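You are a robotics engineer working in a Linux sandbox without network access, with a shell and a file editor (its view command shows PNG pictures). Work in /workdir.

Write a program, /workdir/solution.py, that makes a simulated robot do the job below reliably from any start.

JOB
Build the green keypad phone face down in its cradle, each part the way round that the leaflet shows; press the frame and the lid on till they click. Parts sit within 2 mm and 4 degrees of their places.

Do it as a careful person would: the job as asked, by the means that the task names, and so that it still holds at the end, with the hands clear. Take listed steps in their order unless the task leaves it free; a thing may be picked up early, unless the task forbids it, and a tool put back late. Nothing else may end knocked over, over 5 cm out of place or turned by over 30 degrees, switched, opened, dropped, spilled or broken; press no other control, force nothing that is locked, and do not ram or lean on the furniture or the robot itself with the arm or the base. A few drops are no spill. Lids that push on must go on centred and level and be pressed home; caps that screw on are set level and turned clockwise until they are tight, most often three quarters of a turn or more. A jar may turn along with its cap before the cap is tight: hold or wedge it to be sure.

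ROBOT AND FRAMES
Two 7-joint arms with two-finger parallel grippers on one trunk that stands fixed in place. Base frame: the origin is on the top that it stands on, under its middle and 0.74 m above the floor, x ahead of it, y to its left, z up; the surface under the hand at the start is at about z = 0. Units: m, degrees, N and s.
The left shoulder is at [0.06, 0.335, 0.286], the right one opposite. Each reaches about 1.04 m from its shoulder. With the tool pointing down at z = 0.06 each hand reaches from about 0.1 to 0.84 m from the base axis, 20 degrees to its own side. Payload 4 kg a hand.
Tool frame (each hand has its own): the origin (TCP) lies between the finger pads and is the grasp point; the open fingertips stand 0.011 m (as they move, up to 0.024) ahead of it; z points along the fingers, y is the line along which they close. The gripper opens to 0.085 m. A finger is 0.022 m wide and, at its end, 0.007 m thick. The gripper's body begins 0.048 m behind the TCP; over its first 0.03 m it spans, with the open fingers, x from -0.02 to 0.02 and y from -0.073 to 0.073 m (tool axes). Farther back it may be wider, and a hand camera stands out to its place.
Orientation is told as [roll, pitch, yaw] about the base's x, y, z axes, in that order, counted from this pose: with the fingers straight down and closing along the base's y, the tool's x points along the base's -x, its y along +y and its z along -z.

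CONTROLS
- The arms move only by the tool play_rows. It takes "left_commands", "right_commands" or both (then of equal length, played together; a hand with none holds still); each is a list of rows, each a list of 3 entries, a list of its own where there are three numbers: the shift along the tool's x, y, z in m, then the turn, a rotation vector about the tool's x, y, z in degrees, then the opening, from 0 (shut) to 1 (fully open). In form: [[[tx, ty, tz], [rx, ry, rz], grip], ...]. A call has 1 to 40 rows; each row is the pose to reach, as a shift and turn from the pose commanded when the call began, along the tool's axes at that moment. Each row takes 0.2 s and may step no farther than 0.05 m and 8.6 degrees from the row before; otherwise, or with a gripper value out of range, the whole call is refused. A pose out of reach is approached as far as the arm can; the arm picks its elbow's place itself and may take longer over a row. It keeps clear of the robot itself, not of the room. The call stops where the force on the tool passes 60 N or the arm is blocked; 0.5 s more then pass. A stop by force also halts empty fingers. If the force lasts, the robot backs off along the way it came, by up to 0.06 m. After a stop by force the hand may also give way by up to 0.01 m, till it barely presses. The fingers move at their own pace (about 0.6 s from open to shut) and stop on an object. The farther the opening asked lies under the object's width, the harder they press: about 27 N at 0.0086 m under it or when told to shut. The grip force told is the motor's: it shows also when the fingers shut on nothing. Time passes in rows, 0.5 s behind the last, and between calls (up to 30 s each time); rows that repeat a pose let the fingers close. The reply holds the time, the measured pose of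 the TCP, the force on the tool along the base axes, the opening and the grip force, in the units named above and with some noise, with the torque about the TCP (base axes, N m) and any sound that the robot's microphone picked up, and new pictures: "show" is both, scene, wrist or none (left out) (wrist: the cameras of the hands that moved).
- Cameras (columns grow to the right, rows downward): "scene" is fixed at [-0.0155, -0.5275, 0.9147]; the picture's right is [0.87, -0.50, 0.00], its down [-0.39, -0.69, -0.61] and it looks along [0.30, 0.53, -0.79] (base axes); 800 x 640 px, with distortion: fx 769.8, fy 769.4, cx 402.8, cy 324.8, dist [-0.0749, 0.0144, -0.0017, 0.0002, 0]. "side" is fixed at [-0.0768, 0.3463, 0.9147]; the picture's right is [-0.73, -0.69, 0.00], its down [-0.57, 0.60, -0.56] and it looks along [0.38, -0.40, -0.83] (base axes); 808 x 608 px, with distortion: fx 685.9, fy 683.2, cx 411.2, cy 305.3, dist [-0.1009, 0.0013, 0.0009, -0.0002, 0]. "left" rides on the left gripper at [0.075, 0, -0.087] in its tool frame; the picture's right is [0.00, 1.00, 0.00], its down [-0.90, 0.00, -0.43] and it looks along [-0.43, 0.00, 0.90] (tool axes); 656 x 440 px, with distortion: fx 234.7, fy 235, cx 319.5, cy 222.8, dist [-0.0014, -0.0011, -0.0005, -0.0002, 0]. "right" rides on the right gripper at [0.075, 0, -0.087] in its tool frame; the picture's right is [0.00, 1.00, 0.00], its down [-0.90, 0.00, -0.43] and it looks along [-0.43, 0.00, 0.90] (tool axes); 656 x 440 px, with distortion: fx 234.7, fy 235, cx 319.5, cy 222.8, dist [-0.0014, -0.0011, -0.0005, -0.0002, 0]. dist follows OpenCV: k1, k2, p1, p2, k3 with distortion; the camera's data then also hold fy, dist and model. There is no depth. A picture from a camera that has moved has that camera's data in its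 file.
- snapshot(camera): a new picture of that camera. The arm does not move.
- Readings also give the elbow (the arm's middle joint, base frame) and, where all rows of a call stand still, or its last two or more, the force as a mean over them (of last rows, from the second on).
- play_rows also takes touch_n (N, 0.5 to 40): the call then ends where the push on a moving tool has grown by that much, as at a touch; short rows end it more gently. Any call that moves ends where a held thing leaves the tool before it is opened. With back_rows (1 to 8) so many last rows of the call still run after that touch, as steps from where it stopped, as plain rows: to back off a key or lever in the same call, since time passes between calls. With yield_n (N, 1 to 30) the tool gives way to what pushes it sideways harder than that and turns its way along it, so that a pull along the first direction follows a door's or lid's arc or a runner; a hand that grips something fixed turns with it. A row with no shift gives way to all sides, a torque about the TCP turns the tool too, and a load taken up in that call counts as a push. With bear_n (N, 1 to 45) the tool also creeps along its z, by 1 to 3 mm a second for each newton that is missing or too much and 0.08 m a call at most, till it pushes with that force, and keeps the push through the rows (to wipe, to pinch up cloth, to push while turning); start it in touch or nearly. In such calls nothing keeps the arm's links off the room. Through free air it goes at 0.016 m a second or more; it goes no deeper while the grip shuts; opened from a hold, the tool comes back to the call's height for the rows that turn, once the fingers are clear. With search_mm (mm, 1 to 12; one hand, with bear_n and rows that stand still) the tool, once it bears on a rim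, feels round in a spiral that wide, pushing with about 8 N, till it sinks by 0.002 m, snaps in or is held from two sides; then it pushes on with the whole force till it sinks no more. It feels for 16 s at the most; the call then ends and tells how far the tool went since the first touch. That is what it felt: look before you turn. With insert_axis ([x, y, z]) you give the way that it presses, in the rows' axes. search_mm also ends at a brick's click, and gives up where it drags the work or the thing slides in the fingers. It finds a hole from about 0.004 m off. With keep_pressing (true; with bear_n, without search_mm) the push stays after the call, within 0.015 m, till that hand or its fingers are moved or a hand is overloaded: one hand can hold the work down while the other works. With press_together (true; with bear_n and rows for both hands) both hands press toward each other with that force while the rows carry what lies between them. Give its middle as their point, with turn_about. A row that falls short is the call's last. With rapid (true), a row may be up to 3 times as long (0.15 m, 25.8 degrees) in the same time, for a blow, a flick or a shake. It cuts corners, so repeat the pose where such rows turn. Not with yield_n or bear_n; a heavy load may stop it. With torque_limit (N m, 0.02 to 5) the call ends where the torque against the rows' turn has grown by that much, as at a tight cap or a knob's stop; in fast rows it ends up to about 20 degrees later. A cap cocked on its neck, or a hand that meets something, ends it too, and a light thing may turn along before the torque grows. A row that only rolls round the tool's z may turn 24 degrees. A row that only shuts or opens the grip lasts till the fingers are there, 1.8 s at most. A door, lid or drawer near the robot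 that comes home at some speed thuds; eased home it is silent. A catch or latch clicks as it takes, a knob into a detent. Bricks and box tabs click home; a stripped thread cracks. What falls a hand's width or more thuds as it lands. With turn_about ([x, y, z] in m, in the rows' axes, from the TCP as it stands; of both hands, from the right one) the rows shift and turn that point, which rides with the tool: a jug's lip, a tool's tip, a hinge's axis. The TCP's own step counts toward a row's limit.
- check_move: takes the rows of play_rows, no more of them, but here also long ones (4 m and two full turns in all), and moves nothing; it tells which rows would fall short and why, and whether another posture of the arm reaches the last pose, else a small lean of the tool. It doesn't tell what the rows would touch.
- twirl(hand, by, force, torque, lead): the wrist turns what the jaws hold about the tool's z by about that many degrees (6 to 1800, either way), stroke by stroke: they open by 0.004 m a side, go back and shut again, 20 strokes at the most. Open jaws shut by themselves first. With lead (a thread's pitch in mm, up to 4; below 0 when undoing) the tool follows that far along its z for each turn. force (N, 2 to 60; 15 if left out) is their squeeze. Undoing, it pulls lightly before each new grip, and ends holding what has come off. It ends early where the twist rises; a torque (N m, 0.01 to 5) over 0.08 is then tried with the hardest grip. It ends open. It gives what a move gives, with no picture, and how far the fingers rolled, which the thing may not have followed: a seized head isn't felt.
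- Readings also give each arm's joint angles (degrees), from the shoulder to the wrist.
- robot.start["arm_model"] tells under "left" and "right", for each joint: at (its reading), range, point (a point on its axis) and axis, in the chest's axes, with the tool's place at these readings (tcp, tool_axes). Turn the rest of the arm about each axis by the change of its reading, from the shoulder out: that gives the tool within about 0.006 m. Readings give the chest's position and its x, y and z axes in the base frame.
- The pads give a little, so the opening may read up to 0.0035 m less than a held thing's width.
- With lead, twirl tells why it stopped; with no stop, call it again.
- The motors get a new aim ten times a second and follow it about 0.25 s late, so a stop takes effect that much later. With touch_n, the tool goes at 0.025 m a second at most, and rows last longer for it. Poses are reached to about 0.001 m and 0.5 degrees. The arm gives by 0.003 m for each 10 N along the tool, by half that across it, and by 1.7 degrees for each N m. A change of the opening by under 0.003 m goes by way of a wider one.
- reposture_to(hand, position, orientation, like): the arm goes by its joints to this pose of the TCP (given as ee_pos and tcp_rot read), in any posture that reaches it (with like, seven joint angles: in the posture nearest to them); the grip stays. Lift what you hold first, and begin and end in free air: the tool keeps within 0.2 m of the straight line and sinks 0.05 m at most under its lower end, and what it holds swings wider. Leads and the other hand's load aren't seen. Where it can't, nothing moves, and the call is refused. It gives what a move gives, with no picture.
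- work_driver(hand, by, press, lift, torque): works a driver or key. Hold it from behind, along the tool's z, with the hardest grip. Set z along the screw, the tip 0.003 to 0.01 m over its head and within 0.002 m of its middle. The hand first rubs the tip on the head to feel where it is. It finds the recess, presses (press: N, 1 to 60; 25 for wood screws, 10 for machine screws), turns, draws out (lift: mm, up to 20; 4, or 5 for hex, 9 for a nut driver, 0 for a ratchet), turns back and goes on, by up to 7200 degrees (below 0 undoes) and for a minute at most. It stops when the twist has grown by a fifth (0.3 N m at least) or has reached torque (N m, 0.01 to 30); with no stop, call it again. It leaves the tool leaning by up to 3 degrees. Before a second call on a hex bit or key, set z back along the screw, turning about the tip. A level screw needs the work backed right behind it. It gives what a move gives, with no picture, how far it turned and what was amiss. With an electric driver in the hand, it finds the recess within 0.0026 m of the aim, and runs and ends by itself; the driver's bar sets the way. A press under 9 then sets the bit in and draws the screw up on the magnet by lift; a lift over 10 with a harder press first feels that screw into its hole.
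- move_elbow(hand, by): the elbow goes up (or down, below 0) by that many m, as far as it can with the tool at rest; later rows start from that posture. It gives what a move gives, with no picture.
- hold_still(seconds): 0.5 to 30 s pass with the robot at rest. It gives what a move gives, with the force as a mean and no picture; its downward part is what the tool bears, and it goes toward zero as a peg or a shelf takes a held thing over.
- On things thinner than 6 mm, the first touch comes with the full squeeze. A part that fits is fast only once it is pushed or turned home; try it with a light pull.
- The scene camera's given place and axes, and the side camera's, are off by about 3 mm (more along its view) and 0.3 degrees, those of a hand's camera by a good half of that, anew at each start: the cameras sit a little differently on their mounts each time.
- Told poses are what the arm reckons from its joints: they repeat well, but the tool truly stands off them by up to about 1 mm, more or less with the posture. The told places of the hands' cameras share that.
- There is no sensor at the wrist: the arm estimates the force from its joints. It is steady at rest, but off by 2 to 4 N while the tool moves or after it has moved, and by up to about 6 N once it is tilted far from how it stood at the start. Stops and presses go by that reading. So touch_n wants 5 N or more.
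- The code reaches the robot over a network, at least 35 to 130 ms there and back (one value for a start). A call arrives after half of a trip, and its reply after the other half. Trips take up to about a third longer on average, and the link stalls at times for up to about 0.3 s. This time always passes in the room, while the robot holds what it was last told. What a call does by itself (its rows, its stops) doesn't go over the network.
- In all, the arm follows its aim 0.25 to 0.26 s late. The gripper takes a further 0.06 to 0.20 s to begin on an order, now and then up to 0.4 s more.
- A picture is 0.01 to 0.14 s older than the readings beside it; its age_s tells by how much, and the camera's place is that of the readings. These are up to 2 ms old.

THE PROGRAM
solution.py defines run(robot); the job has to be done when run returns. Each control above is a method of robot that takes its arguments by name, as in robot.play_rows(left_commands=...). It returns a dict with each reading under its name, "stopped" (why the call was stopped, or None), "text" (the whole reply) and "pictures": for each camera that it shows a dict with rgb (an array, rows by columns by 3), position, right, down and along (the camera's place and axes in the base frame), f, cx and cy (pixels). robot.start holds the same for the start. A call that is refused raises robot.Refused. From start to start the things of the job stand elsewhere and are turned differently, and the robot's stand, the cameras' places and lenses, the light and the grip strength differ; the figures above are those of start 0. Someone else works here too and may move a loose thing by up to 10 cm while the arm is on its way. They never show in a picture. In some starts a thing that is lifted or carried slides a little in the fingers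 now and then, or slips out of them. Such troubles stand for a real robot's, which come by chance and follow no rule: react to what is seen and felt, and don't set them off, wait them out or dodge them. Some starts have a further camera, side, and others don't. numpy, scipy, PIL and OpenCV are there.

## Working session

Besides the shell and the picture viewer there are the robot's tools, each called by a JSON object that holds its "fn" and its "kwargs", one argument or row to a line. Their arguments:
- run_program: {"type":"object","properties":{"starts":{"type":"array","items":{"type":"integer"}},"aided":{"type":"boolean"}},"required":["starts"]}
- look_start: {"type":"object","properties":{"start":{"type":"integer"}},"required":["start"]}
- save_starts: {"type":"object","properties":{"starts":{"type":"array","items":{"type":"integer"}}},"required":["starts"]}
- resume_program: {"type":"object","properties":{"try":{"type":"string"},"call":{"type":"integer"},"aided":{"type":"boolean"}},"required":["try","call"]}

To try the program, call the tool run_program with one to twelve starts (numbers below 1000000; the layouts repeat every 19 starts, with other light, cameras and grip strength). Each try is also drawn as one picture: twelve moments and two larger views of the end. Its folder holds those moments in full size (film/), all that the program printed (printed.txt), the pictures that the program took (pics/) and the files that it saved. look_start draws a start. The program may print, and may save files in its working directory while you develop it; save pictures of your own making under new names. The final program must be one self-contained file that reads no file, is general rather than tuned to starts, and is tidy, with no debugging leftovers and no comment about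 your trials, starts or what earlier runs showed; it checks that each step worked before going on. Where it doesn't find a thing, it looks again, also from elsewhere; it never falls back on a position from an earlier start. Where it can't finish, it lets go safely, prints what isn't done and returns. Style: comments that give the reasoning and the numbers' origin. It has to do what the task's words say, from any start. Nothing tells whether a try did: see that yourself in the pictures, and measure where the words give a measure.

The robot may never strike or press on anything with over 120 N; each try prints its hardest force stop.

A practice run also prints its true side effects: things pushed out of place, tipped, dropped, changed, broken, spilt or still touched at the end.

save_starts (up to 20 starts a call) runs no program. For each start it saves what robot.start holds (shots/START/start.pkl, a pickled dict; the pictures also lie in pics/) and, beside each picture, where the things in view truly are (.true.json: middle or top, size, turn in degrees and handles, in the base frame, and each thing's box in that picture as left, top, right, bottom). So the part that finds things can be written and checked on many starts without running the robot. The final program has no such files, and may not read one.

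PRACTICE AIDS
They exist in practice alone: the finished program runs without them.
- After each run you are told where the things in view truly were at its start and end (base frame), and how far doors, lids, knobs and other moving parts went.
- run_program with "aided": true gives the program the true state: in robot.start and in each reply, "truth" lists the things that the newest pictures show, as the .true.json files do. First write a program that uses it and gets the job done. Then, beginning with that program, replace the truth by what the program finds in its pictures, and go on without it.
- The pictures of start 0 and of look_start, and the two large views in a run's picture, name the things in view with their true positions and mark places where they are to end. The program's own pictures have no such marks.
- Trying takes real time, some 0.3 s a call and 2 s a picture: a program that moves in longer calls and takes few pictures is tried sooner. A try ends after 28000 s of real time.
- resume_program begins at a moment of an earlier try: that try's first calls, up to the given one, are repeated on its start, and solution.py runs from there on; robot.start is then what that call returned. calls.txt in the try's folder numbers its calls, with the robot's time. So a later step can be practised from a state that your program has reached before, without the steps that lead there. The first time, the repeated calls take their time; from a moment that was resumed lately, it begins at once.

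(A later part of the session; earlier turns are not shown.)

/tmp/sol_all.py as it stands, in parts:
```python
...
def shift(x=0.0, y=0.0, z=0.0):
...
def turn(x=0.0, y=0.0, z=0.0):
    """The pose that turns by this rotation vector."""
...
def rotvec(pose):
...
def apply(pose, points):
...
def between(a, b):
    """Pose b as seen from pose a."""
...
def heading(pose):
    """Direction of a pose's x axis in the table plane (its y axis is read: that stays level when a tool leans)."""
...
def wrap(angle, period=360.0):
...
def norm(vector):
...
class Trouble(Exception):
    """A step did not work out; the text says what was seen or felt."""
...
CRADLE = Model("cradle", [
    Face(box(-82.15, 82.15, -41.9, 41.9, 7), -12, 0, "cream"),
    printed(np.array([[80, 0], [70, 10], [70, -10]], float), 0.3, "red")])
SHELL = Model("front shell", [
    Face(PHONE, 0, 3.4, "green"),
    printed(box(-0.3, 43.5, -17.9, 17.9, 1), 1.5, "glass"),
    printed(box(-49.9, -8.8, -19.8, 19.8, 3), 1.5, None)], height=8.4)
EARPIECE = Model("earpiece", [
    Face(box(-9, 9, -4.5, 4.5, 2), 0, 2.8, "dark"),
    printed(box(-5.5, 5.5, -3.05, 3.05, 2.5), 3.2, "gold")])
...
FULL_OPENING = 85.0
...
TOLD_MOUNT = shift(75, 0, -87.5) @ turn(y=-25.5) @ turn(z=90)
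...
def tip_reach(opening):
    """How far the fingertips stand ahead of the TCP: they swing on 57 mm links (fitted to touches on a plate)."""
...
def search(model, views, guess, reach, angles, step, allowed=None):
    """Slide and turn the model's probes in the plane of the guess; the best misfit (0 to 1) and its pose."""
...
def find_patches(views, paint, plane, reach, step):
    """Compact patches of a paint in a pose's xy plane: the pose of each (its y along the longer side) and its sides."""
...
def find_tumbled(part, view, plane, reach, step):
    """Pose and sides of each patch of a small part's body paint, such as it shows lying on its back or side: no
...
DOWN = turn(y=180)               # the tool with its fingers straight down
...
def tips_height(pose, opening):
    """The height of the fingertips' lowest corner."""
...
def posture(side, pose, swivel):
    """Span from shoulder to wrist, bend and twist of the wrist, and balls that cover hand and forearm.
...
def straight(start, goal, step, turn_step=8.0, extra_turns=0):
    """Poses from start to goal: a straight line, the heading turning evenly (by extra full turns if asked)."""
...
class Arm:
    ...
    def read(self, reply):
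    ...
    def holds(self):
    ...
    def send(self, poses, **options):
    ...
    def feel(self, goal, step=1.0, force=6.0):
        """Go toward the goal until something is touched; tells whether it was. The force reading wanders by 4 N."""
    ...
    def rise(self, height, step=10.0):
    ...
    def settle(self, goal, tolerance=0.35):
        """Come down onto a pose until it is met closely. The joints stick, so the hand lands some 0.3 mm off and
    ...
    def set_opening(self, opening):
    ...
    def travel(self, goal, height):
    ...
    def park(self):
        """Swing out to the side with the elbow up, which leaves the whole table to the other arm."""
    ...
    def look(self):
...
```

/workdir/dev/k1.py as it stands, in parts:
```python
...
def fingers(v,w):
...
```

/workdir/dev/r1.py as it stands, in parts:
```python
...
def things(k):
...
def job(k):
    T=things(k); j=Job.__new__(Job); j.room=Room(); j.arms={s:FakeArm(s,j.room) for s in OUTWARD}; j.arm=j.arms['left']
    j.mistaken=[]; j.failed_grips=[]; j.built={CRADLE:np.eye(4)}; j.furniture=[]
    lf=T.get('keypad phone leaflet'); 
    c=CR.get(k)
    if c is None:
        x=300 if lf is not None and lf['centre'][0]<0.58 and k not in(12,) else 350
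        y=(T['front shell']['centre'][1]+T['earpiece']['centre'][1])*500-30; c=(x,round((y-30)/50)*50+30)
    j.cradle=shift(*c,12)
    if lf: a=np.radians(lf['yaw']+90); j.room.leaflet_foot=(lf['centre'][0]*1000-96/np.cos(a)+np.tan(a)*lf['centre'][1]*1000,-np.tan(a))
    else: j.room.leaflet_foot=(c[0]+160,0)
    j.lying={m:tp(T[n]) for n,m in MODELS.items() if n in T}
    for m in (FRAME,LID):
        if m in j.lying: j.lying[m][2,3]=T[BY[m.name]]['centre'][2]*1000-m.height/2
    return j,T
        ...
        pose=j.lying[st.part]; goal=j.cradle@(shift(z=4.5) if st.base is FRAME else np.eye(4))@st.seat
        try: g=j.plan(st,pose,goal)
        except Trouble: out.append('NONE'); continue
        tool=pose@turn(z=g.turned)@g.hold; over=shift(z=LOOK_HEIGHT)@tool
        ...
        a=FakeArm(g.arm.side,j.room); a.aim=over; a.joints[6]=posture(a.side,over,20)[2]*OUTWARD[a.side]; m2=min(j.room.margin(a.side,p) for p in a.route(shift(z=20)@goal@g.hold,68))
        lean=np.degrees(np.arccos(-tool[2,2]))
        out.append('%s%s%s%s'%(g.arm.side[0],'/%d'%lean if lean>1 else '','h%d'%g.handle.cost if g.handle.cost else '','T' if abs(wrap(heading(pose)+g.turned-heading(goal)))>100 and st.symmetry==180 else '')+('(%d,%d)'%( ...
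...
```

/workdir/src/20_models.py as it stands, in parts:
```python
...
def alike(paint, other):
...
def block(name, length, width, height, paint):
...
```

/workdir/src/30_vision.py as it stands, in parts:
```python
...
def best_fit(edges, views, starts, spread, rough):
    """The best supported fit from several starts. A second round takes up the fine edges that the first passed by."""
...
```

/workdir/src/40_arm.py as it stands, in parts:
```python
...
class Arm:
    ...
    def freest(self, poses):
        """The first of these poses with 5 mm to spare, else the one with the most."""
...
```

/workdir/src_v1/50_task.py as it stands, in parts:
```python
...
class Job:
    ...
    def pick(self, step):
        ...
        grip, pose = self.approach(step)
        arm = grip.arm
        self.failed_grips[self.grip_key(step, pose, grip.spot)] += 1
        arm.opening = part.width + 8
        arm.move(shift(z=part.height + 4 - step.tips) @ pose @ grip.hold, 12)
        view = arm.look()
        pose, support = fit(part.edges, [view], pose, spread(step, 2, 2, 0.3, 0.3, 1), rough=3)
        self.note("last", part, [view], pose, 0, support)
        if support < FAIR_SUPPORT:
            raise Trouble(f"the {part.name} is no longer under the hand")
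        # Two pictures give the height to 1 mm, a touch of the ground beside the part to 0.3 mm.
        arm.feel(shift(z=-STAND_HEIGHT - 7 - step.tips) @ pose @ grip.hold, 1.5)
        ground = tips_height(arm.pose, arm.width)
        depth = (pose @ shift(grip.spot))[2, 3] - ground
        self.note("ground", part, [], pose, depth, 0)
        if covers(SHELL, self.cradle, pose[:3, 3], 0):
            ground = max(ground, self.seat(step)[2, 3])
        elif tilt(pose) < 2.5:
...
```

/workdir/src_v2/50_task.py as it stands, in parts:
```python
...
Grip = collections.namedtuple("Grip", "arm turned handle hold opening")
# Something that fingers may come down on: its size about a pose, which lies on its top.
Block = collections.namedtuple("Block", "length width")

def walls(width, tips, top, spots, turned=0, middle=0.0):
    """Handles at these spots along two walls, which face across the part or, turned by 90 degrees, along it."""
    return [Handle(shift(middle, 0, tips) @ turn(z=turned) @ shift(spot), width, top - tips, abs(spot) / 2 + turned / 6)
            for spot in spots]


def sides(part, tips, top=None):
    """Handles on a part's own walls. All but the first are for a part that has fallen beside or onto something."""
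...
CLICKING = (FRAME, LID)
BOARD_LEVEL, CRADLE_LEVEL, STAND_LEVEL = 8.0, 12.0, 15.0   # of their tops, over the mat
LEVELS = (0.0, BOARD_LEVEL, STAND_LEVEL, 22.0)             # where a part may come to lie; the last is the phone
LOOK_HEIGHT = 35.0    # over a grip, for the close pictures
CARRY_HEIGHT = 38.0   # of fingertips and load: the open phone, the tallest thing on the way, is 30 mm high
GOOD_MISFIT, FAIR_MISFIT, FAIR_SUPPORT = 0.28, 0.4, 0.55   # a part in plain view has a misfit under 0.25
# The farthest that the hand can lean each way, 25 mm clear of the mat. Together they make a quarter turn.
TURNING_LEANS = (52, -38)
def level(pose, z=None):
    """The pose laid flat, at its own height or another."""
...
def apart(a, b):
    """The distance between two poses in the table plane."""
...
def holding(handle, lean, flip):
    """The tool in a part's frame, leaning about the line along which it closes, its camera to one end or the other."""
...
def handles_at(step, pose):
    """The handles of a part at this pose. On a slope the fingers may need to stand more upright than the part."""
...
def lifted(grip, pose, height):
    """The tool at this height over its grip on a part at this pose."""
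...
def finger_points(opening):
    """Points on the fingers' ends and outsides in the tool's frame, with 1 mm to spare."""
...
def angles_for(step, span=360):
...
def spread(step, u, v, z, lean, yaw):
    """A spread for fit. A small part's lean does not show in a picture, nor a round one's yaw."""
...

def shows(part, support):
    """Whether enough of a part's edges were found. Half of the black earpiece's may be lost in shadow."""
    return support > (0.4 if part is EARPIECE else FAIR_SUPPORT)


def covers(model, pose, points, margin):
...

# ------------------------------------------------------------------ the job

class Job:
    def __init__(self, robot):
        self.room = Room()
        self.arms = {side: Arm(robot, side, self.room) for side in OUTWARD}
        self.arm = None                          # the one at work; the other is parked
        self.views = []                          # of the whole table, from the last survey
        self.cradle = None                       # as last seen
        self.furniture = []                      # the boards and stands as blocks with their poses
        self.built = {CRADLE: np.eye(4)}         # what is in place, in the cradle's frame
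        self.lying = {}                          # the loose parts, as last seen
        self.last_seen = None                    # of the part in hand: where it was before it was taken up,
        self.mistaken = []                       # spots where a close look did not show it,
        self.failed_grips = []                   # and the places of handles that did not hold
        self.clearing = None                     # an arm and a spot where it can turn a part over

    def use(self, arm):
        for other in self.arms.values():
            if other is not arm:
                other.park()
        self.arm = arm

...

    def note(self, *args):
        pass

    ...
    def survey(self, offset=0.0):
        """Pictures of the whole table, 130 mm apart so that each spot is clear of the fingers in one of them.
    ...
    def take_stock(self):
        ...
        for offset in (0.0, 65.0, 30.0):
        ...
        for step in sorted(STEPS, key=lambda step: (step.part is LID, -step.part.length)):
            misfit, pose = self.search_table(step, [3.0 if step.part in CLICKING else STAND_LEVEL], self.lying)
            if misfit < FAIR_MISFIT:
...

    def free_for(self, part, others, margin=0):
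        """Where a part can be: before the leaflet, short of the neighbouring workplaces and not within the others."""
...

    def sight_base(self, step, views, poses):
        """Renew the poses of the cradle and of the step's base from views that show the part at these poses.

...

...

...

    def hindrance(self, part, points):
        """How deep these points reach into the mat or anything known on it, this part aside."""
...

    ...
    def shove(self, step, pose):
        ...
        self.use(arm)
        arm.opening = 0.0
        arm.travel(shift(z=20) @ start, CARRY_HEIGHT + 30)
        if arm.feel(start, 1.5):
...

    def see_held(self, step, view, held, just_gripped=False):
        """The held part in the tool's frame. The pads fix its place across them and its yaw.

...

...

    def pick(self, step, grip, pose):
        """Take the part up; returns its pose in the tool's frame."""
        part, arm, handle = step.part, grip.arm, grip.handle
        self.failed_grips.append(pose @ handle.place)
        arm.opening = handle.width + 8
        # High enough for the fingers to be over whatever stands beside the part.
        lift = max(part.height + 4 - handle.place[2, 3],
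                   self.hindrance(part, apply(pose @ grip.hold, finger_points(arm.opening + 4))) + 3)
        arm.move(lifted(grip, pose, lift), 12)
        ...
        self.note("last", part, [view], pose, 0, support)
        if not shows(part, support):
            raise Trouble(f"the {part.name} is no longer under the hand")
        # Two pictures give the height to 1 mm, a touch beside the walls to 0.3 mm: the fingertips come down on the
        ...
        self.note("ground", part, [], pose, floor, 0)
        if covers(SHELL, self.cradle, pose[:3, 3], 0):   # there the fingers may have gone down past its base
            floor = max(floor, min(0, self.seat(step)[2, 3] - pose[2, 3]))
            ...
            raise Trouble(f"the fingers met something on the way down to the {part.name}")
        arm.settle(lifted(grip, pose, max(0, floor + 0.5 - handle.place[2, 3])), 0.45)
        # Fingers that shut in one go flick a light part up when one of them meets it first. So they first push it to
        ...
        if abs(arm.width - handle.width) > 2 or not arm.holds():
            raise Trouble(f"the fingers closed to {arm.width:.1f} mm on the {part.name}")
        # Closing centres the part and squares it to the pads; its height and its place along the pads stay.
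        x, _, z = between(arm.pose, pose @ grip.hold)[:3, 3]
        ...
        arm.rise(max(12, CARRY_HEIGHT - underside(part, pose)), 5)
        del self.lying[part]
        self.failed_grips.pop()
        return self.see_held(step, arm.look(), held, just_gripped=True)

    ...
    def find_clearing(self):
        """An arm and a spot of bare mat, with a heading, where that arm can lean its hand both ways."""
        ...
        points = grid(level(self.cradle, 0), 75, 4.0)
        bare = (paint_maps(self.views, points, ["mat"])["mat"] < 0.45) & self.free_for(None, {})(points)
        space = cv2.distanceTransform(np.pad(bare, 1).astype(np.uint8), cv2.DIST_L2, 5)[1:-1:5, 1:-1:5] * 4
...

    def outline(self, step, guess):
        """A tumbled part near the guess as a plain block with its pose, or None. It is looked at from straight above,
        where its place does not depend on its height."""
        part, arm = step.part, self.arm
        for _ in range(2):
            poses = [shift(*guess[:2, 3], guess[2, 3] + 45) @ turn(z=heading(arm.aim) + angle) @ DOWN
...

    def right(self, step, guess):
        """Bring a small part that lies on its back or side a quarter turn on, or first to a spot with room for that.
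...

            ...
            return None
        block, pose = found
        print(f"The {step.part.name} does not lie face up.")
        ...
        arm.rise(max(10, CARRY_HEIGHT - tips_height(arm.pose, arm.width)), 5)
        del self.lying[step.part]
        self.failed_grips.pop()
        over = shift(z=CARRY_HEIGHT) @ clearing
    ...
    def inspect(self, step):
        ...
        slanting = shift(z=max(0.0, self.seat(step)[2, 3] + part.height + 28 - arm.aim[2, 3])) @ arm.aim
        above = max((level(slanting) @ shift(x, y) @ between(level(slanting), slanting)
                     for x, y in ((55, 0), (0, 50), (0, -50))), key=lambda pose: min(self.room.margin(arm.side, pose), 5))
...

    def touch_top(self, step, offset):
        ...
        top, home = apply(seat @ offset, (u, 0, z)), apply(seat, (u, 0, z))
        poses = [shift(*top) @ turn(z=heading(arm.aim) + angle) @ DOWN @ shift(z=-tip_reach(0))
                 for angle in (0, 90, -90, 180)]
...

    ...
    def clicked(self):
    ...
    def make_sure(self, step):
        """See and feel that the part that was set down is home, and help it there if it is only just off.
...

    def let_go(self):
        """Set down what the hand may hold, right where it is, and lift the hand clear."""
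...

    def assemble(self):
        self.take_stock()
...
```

```bash
cd /workdir; cat > dev/ed.py <<'E'
def edit(p,*pairs):
    s=open(p).read()
    for a,b in pairs:
        assert s.count(a)==1,(p,s.count(a),a[:70]); s=s.replace(a,b)
    open(p,'w').write(s)
def span(p,a,b):
    s=open(p).read(); assert s.count(a)==1,(s.count(a),a); i=s.index(a); return s[i:s.index(b,i)]
E
python - <<'E'
import sys; sys.path.insert(0,'dev')
from ed import *
p='src/50_task.py'
edit(p,
(span(p,'# Something that fingers may','\n\ndef walls'),''),
(span(p,'def shows(','# ------------------------------------------------------------------ the job'),'''def covers(face, pose, points, margin=0):
    """Which points lie over or under the rectangle round a face of a thing at this pose."""
    local = apply(np.linalg.inv(pose), points)[..., :2]
    return ((face.outline.min(axis=0) - margin < local) & (local < face.outline.max(axis=0) + margin)).all(axis=-1)


def underside(part, pose):
    """The height of a part's lowest corner."""
    return apply(pose, part.rim)[:, 2].min()


def fingertips_on(point, angle):
    """The upright tool, with this heading, whose shut fingertips end at the point."""
    return shift(*point) @ turn(z=angle) @ DOWN @ shift(z=-tip_reach(0))


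'''),
(span(p,'        self.furniture = []  ','    def use('),'''        self.furniture = []                      # the boards and stands with their poses
        self.built = {CRADLE: np.eye(4)}         # what is in place, in the cradle's frame
        self.lying = {}                          # the loose parts, as last seen
        self.clearing = None                     # an arm and a spot where it can turn a part over
        self.record = Record(np.eye(4))

'''),
('''class Job:
''','''class Record:
    """What has happened so far with the part whose turn it is, so that no mistake is made twice."""

    def __init__(self, pose):
        self.last_seen = self.lost_at = pose     # where it last lay, and where the hand was when trouble came
        self.grip = None                         # the one last planned
        self.mistaken = []                       # spots where a close look did not show it
        self.failed = []                         # places of handles that did not hold
        self.unreached = []                      # grips that the arm could not get to
        self.misses = 0                          # how often the fingers closed past it


class Job:
'''),
('''    def note(self''','''    def things(self, but):
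        """All known things with their poses, but for this one."""
        poses = {**self.lying, **{thing: self.cradle @ pose for thing, pose in self.built.items()}}
        return [(thing, pose) for thing, pose in poses.items() if thing is not but] + self.furniture

    def on_phone(self, pose):
        return covers(SHELL.body, self.cradle, pose[:3, 3])

    def note(self'''),
(span(p,'''            misfit, pose = self.search_table(step, [3.0''','    def sight_base'),'''            taken = [(part.body, pose) for part, pose in self.lying.items()]
            finds = self.search_table(step, [3.0 if step.part in CLICKING else STAND_LEVEL], taken)
            misfit, pose = min(finds, key=lambda find: find[0])
            self.note("survey", step.part, [], pose, misfit, 0)
            if misfit < FAIR_MISFIT:
                self.lying[step.part] = pose
        boards = find_patches(self.views, "board", level(self.cradle, BOARD_LEVEL), 560, 2.0)
        self.furniture = [(block("board", short, long, BOARD_LEVEL, "board"), level(pose, 0))
                          for pose, short, long in boards if 150 < short < long < 280]
        # A stand is two thirds as large as its part, and ends 13 mm short of a long one's ends.
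        self.furniture += [(block("stand", max(part.length * 2 / 3, part.length - 26), part.width * 2 / 3,
                                  STAND_LEVEL - BOARD_LEVEL, "slate"), level(pose, BOARD_LEVEL))
                           for part, pose in self.lying.items() if part not in CLICKING]

    def allowing(self, taken=(), margin=0):
        """A test for where a part can be: before the leaflet, short of the neighbouring workplaces, not within the
        faces that are taken and not where it was looked for in vain."""
        def allowed(points):
            x, y = points[..., 0], points[..., 1]
            a, b = self.room.leaflet_foot
            free = (0 < x) & (x < a + b * y) & (-600 < y - self.cradle[1, 3]) & (y - self.cradle[1, 3] < 420)
            for face, pose in taken:
                free &= ~covers(face, pose, points, margin)
            for pose in self.record.mistaken:
                free &= np.hypot(x - pose[0, 3], y - pose[1, 3]) > 12
            return free
        return allowed

    def lookalikes(self, step, tumbled=False):
        """The faces in sight, with their poses, whose paint is like the one by which a small part is known."""
        order = list(self.built)
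        covered = order[1:order.index(step.base)]
        paint = "gold" if step.part is EARPIECE and not tumbled else step.part.body.paint
        return [(face, pose) for thing, pose in self.things(step.part) if step.part.small and thing not in covered
                for face in thing.faces if face.paint and alike(face.paint, paint)]

    def search_table(self, step, levels, taken):
        """The best misfit and pose of a part, face up, in each picture of the survey and at each level. A large
        part may lie across two pictures."""
        part = step.part
        areas = [([view], view.camera[1, 3], 260) for view in self.views] + [(self.views, -60, 480)] * (not part.small)
        return [search(part, views, shift(270, y, z), reach, angles_for(step), 1.25 if part.small else 2.5,
                       self.allowing(taken)) for views, y, reach in areas for z in levels]

    def seek(self, step):
        """The likeliest place in the survey for a part that has got lost, or None. It may lie on anything, a small
        one on any of its faces, and most likely near the way that it was carried."""
        part, start, end = step.part, self.record.last_seen, self.record.lost_at

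        def doubt(misfit, pose, lookalikes):   # what is seen at a slant may be 8 mm from where it seems to be
            detour = apart(start, pose) + apart(pose, end) - apart(start, end)
            return misfit + min(detour / 3000, 0.2) + 0.15 * (not self.allowing(lookalikes, 8)(pose[:3, 3]))

        lookalikes = self.lookalikes(step)
        finds = [(doubt(misfit, pose, lookalikes), pose) for misfit, pose in self.search_table(step, LEVELS, lookalikes)
                 if misfit < FAIR_MISFIT + 0.1]
        if part.small:
            lookalikes = self.lookalikes(step, tumbled=True)
            finds += [(doubt(0.15, pose, lookalikes), pose) for view in self.views
                      for pose, _, _ in find_tumbled(part, view, shift(270, view.camera[1, 3], 10), 260, 0.8, 6)
                      if self.allowing(lookalikes)(pose[:3, 3])]
        return min(finds, key=lambda find: find[0], default=(0, None))[1]

    def leads(self, step):
        """Places to look for a lost part: the three likeliest from each of three surveys, taken from other spots."""
        for offset in (0.0, 65.0, 30.0):
            self.survey(offset)
            for _ in range(3):
                lead = self.seek(step)
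                if lead is not None:
                    self.note("survey", step.part, [], lead, 0, 0)
                    yield lead

    def measure(self, step, views, guess, reach, span):
        """The pose of a part that lies face up in these close views, or None."""
        part = step.part
        allowed = self.allowing(self.lookalikes(step) if reach > 20 else ())
        finds = sorted((search(part, views, level(guess, z), reach, angles_for(step, span),
                               0.7 if part.small else 1.5, allowed) for z in range(0, 32, 4)), key=lambda find: find[0])
        misfit, starts = finds[0][0], [pose for _, pose in finds[:3]]
        if not part.small:   # it may lean on something
            starts += [starts[0] @ turn(x, y) for x in (0, -14, 14) for y in (0, -6, 6) if x or y]
        pose, support = best_fit(part.edges, views, starts, spread(step, 5, 5, 5, 4, 5), 4 if part.small else 8)
        self.note("measure", part, views, pose, misfit, support)
        return pose if support > max(FAIR_SUPPORT, misfit + 0.36) else None

'''),
(span(p,'    def hindrance(','    def see_held'),'''    def ground(self, part, points, margin=0):
        """How high the mat or anything known on it stands at each of these points, this part aside."""
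        heights = np.zeros(len(points))
        for thing, pose in self.things(part):
            inside = covers(thing.body, pose, points, margin)
            if inside.any():
                depth = thing.body.top - apply(np.linalg.inv(pose), points)[:, 2]
                heights = np.maximum(heights, (points[:, 2] + depth) * inside)
        return heights

    def hindrance(self, part, tool, opening, margin=0):
        """How deep the fingers would reach into anything but this part."""
        points = apply(tool, finger_points(opening))
        return max(0.0, (self.ground(part, points, margin) - points[:, 2]).max())

    def plan(self, step, pose, goal):
        """The best grip that an arm can take at the part's pose and bring to the goal, or None. The costs count
        like degrees of lean."""
        options = []
        for turned, handle in [(turned, handle) for turned in np.arange(0, 360, step.symmetry or 30)
                               for handle in handles_at(step, pose @ turn(z=turned))]:
            start = pose @ turn(z=turned)
            place = start @ handle.place
            failures = sum(apart(place, failed) < 4 and norm(np.cross(place[:3, 1], failed[:3, 1])) < 0.08
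                           for failed in self.record.failed)
            cost = handle.cost + 25 * failures + abs(wrap(heading(start) - heading(goal))) / 4
            leans = [0] if step.part.small and norm(handle.place[:2, 3]) else range(-40, 41, 10)
            for arm, flip, lean in itertools.product(self.arms.values(), (180, 0), leans):
                # Upright fingers hold best, and the camera sees best from the upper side of a lean.
                awkward = abs(lean) * (2 if step.part.height < 6.5 else 1) + 15 * (lean * (flip - 90) > 0)
                options.append((cost + awkward + 3 * (flip == 0) + 4 * (arm is not self.arm),
                                arm, turned, handle, lean, flip))
        best, least = None, np.inf
        for cost, arm, turned, handle, lean, flip in sorted(options, key=lambda option: option[0]):
            if cost >= least:
                break
            start, hold = pose @ turn(z=turned), holding(handle, lean, flip)
            margin = min(self.room.margin(arm.side, shift(z=z) @ place @ hold)
                         for place in (start, goal) for z in (0, LOOK_HEIGHT))
            cost += 3 * max(0, 12 - margin) + 20 * sum(grip.arm is arm and norm(rotvec(between(grip.hold, hold))) < 15
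                                                       for grip in self.record.unreached)
            for spare, extra in ((8, 0), (4.5, 5)) if margin > 0 and cost < least else ():
                # A millimetre of hindrance may be an error of the pictures; each further one costs pad on the walls.
                # Things may also stand 3 mm from where they seem to.
                sure, feared = (max(0, self.hindrance(step.part, start @ hold, handle.width + spare, near) - 1)
                                for near in (0, 3))
                total = cost + extra + 9 * sure + 3 * feared
                if total < least:
                    best, least = Grip(arm, turned, handle, hold, handle.width + spare), total
        self.record.grip = best
        return best

    def cramp(self, step, pose, margin=0):
        """The hindrance to the fingers at the freest handle of a part at this pose."""
        return min(self.hindrance(step.part, pose @ holding(handle, 0, 0), handle.width + 4.5, margin)
                   for handle in handles_at(step, pose))

    def failures_at(self, part, pose):
        return sum(covers(part.body, pose, failed[:3, 3], 8) for failed in self.record.failed)

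    def ways_out(self, step, pose):
        """The ways to drag a part: each as its cost, the shut fingers on the part's top, and the shift."""
        part = step.part
        rim, top = apply(pose, part.rim), apply(pose, (step.pad[0], 0, step.pad[1]))

        def blocked(push):   # how much of the rim would be inside other things; at the start that is an error
            return np.mean(self.ground(part, rim + push) > rim[:, 2] + 1.5)

        for angle in range(0, 360, 15):
            direction = turn(z=angle)[:3, 0]
            # Next to a wall only the fingers' narrow side gets near enough, and only over the part's far edge.
            tools = [fingertips_on(top + ahead * direction, angle) for ahead in (0, 5, min(10, part.width / 2 + 7))]
            tool = next((tool for tool in tools if self.hindrance(part, tool, 0, 1) < 0.5), None)
            for distance in range(5, 141, 5) if tool is not None else ():
                push = direction * distance
                if (blocked(push) > blocked(0) or self.hindrance(part, shift(*push) @ tool, 0) > 0.5
                        or not self.allowing()(rim + push + (30, 0, 0)).all()):
                    break
                if distance >= 15 and distance % 10:
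                    under = self.ground(part, rim + push, 2)
                    cramp = self.cramp(step, level(shift(*push) @ pose, under.max()), 4)
                    yield 12 * max(1, cramp) + 15 * (np.ptp(under) > 1) + distance / 4, tool, shift(*push)

    def drag(self, step, pose):
        """Slide a part that has fallen among other things to where the fingers have more room. The fingertips' rubber
        grips its top better than the mat holds it. Returns about where it is then, or None if there is no way."""
        if self.on_phone(pose):   # its guides are in the way
            return None
        for _, tool, push in sorted(self.ways_out(step, pose), key=lambda way: way[0]):
            margin, arm, tool = max(((min(self.room.margin(arm.side, place) for place in (tool, push @ tool)), arm, tool)
                                     for arm in self.arms.values() for tool in (tool, tool @ turn(z=180))),
                                    key=lambda option: min(option[0], 10) + (option[1] is self.arm))
            if margin > 0:
                print(f"The {step.part.name} leaves no room for the fingers.")
                self.use(arm)
                arm.opening = 0.0
                arm.travel(shift(z=15) @ tool, CARRY_HEIGHT + 30)
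                arm.feel(shift(z=-8) @ tool, 1.5)
                arm.send(straight(arm.aim, push @ arm.aim, 3.6), bear_n=7)   # the reading is off by up to 4 N
                self.note("dragged", step.part, [], push @ pose, norm(push[:3, 3]), 0)
                arm.rise(max(10, CARRY_HEIGHT - tips_height(arm.aim, 0)))
                self.record.failed = []
                return push @ pose
        return None

    def look_over(self, grip, pose):
        """Two close views of a part at this pose, the last from over the grip."""
        arm, over = grip.arm, shift(z=LOOK_HEIGHT) @ pose @ grip.hold
        self.use(arm)
        arm.opening = FULL_OPENING
        steps = ((0, 50, 0), (0, -50, 0), (0, 50, 25), (0, -50, 25), (45, 0, 0), (-45, 0, 0), (0, 0, 30))
        beside = arm.freest([shift(*apply(turn(z=heading(over)), step)) @ over for step in steps])
        views = []
        for stop, height in ((beside, CARRY_HEIGHT + 30), (over, 0)):
            arm.travel(stop, height)
            views.append(arm.look())
        return views

    def approach(self, step):
        """Bring a hand over the part, face up, and measure it from two sides; returns the grip and the part's pose."""
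        part, record, leads, drags = step.part, self.record, self.leads(step), 0
        for _ in range(16):
            guess = self.lying[part] if part in self.lying else next(leads, None)
            if guess is None:
                break
            grip, pose = self.plan(step, guess, self.seat(step)), None
            if grip:
                views = self.look_over(grip, guess @ turn(z=grip.turned))
                pose = self.measure(step, views, guess, 16, 45)
            self.lying.pop(part, None)
            if pose is not None and apart(guess, pose) < 10 and norm(rotvec(between(guess, pose))) < 12:
                self.lying[part] = record.last_seen = pose
                stuck = self.cramp(step, pose) > 2.5 + 2 * drags or self.failures_at(part, pose) > 1
                moved = self.drag(step, pose) if stuck else None
                if moved is not None:
                    self.lying[part], drags = moved, drags + 1
                    continue
                grip = record.grip = self.plan(step, pose, self.seat(step)) or grip   # the close look may change it
                pose = pose @ turn(z=grip.turned)
                self.use(grip.arm)
                grip.arm.opening = FULL_OPENING
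                over = shift(z=LOOK_HEIGHT) @ pose @ grip.hold
                grip.arm.travel(over, CARRY_HEIGHT + 30 if apart(over, grip.arm.aim) > 20 else 0)
                return grip, pose
            if grip and pose is None:   # someone may have moved it by up to 100 mm
                pose = self.measure(step, views[1:], guess, 110, 360)
            if grip and pose is None and part.small:
                pose = self.right(step, guess)
                leads = leads if pose is None else self.leads(step)
            if pose is None:
                record.mistaken.append(guess)
            else:
                self.lying[part] = record.last_seen = pose
        record.mistaken = []
        raise Trouble(f"the {part.name} is not to be found")

'''),
('''        self.failed_grips.append(pose @ handle.place)
        arm.opening = handle.width + 8
        # High''','''        self.record.failed.append(pose @ handle.place)
        arm.opening = handle.width + 8
        # High'''),
('''        lift = max(part.height + 4 - handle.place[2, 3],
                   self.hindrance(part, apply(pose @ grip.hold, finger_points(arm.opening + 4))) + 3)''',
'''        lift = max(part.height + 4 - handle.place[2, 3], self.hindrance(part, pose @ grip.hold, arm.opening, 3) + 3)'''),
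('''        if not shows(part, support):
            raise Trouble(f"the {part.name} is no longer''','''        if support < FAIR_SUPPORT:
            raise Trouble(f"the {part.name} is no longer'''),
("        if covers(SHELL, self.cradle, pose[:3, 3], 0):   # there the fingers","        if self.on_phone(pose):   # there the fingers"),
('''        arm.settle(lifted(grip, pose, max(0, floor + 0.5 - handle.place[2, 3])), 0.45)''',
'''        arm.settle(lifted(grip, pose, max(-1.5 * self.record.misses, floor + 0.5 - handle.place[2, 3])), 0.45)'''),
('''            raise Trouble(f"the fingers closed to {arm.width:.1f} mm on the {part.name}")
''','''            self.record.misses += 1
            raise Trouble(f"the fingers closed to {arm.width:.1f} mm on the {part.name}")
        if arm.squeeze < FIRM:
            arm.set_opening(handle.width - 6.5)
'''),
('''        del self.lying[part]
        self.failed_grips.pop()
        return self.see''','''        del self.lying[part]
        self.record.failed.pop()
        return self.see'''),
('''self.free_for(None, {})(points)''','''self.allowing()(points)'''),
(span(p,'        part, arm = step.part, self.arm\n        for _ in range(2):','    def right('),'''        part, allowed = step.part, self.allowing(self.lookalikes(step, tumbled=True))
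        for _ in range(2):
            poses = [shift(*guess[:2, 3], guess[2, 3] + 45) @ turn(z=heading(self.arm.aim) + angle) @ DOWN
                     @ shift(-TOLD_MOUNT[0, 3]) for angle in (0, 45, -45, 90, -90, 135, -135, 180)]
            arms = [arm for arm in self.arms.values() if self.room.margin(arm.side, arm.freest(poses)) > 0]
            if not arms:
                return None
            self.use(self.arm if self.arm in arms else arms[0])
            self.arm.travel(self.arm.freest(poses), CARRY_HEIGHT + 15)
            view = self.arm.look()
            patches = [patch for patch in find_tumbled(part, view, level(guess) @ shift(z=part.height), 40, 0.4, 3.5)
                       if allowed(patch[0][:3, 3])]
            if not patches:
                return None
            pose, short, long = min(patches, key=lambda patch: apart(patch[0], guess))
            pose = level(pose, self.ground(part, pose[None, :3, 3])[0])
            moved, guess = norm((pose - guess)[:3, 3]), pose
            self.note("outline", part, [view], pose, long, short)
            if moved < 5:
                break
        # Of the part's three sizes, the one that is not seen is its height now.
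        _, _, height = min(itertools.permutations((part.length, part.width, part.height)),
                           key=lambda sizes: abs(sizes[0] - short) + abs(sizes[1] - long))
        return block(part.name, short, long, height, part.body.paint), pose

'''),
(span(p,'        block, pose = found','        arm.opening = handle.width + 8\n        arm.travel(shift(z=25)'),'''        body, pose = found
        print(f"The {step.part.name} does not lie face up.")
        if self.clearing is None:
            self.clearing = self.find_clearing()
        arm, clearing = self.clearing
        pose = pose @ turn(z=180 * (abs(wrap(heading(pose) - heading(clearing))) > 90))
        # The pad's corner goes 2 mm past the part's middle, which shortens its fall when it is let go.
        handle = walls(body.width, 0.3, 13, [0])[0]
        first, second = (holding(handle, lean, 0) for lean in TURNING_LEANS)
        if apart(pose, clearing) > 20 or self.room.margin(arm.side, level(pose, 20) @ first) < 0:
            tumbled = step._replace(part=body, handles=sides(body, 0.3), symmetry=180, pad=(0, body.height))
            stuck = self.cramp(tumbled, pose) > 2.5 or self.failures_at(body, pose) > 1
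            moved = self.drag(tumbled, pose) if stuck and body.height < 8 else None   # a taller one would topple
            grip = self.plan(tumbled, pose, clearing)
            if moved is not None or grip is None:
                return moved
            arm, handle, first, second = grip.arm, grip.handle, grip.hold, grip.hold
            pose = pose @ turn(z=grip.turned)
        self.lying[step.part] = pose
        self.record.failed.append(pose @ handle.place)
        self.use(arm)
'''),
('''        del self.lying[step.part]
        self.failed_grips.pop()''','''        del self.lying[step.part]
        self.record.failed.pop()'''),
('''        if not shows(part, support):
            self.lying[part] = seat''','''        if support < FAIR_SUPPORT:
            self.lying[part] = seat'''),
(span(p,'        above = max((level(slanting)','        views = []\n        for stop in (slanting'),'''        above = arm.freest([shift(*apply(turn(z=heading(slanting)), aside)) @ slanting
                            for aside in ((55, 0, 0), (0, 50, 0), (0, -50, 0))])
'''),
(span(p,'        poses = [shift(*top)','        arm.opening = 0.0\n        arm.travel(shift(z=max(10.0'),'''        tool = arm.freest([fingertips_on(top, heading(arm.aim) + angle) for angle in (0, 90, -90, 180)])
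'''),
(span(p,'    def let_go','    def assemble'),'''    def let_go(self, reset=False):
        """Set down what the hand may hold, right where it is, and lift the hand clear. To reset the arm is to park
        it, which gets it out of an awkward posture."""
        arm = self.arm
        try:
            arm.aim = arm.pose.copy()
            if arm.holds():
                arm.feel(shift(z=-tips_height(arm.pose, arm.width) - 3) @ arm.aim, 4.5)
                arm.rise(1.0)
            arm.set_opening(min(arm.width + 6, FULL_OPENING))
            arm.rise(max(0.0, CARRY_HEIGHT - tips_height(arm.pose, arm.width)))
            if reset:
                arm.park()
        except Trouble as trouble:
            print(f"While letting go, {trouble}.")

    def install(self, step):
        record = self.record = Record(self.lying.get(step.part, self.cradle))
        for arm in self.arms.values():
            arm.heard = ""
        checked = False   # whether the part has been looked over in the phone since it was last held
        for _ in range(10):
            try:
                if not (step.part in CLICKING and self.clicked()):   # else a lift would take the phone along
                    grip, pose = self.approach(step)
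                    seat = self.seat(step)
                    # A part that slipped out over its seat may have fallen right in.
                    if checked or apart(pose, seat) > 3 or abs(wrap(heading(pose) - heading(seat), step.symmetry or 1)) > 8:
                        checked = False
                        self.place(step, self.pick(step, grip, pose))
                checked = True
                return self.make_sure(step)
            except Trouble as trouble:
                print(f"Trying again: {trouble}.")
                self.note("trouble", step.part, [], self.arm.pose, 0, 0)
                record.lost_at = self.arm.pose
                if isinstance(trouble, OutOfReach) and record.grip:
                    record.unreached.append(record.grip)
                self.let_go(reset=isinstance(trouble, OutOfReach))
        raise Trouble(f"the {step.part.name} could not be put in")

'''),
('''GOOD_MISFIT, FAIR_MISFIT, FAIR_SUPPORT = 0.28, 0.4, 0.55   # a part in plain view has a misfit under 0.25
''','''FAIR_MISFIT, FAIR_SUPPORT = 0.4, 0.55   # a part in plain view has a misfit under 0.25 and a support over 0.65
FIRM = 12.0           # N of squeeze
'''))
edit('dev/r1.py',("j.mistaken=[]; j.failed_grips=[];","j.record=Record(np.eye(4));"),("""        try: g=j.plan(st,pose,goal)
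        except Trouble: out.append('NONE'); continue""","""        g=j.plan(st,pose,goal)
        if g is None: out.append('NONE'); continue"""),("np.arccos(-tool[2,2])","np.arccos(min(1,-tool[2,2]))"))
edit('dev/q2.py',("j.mistaken=[];","j.record=Record(np.eye(4)); j.furniture=[]; j.built={CRADLE:np.eye(4)};"),("; j.failed_grips=[]",""))
E
python dev/r1.py; python -m pyflakes /tmp/sol_all.py 2>&1 | head
```

```text
0 [350.0 -20.0] l l l r r r l l l l r
1 [350.0 80.0] l l r rh6(6,30) r r r r r r l
2 [350.0 80.0] l l r r r r l l l l l
3 [350.0 80.0] l l r r r r l l l l l
4 [300.0 -70.0] r l l r r r lh3 l l l l
5 [350.0 -20.0] l l l r r r l l l l lh8
6 [350.0 80.0] l l r rh6 r l l l l l l
7 [350.0 30.0] l l r r r r l l l l r
8 [350.0 30.0] l l l r r r l l l l l
9 [350.0 -70.0] l l l l l l lh3(7,31) l/9 l l r
10 [300.0 80.0] l l r r r r/9h24 l l l l l
11 [350.0 80.0] r r r r r r r r r r l
12 [350.0 -120.0] l l/29(2,19) l r r l/29h16(-3,2) r/29(4,18) l/10h15 l l r
13 [350.0 30.0] l l r r r r/9 l l l l l
14 [350.0 80.0] r r r r r l l l l l l
15 [350.0 -120.0] l l l l l r/20 l/9 r/9 l l l
16 [300.0 30.0] l l r r r r l l l l r
17 [350.0 80.0] r r r r/10h6 r r l l l l l
18 [300.0 -70.0] l l r r r l l l l l r
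python3.13: No module named pyflakes
```

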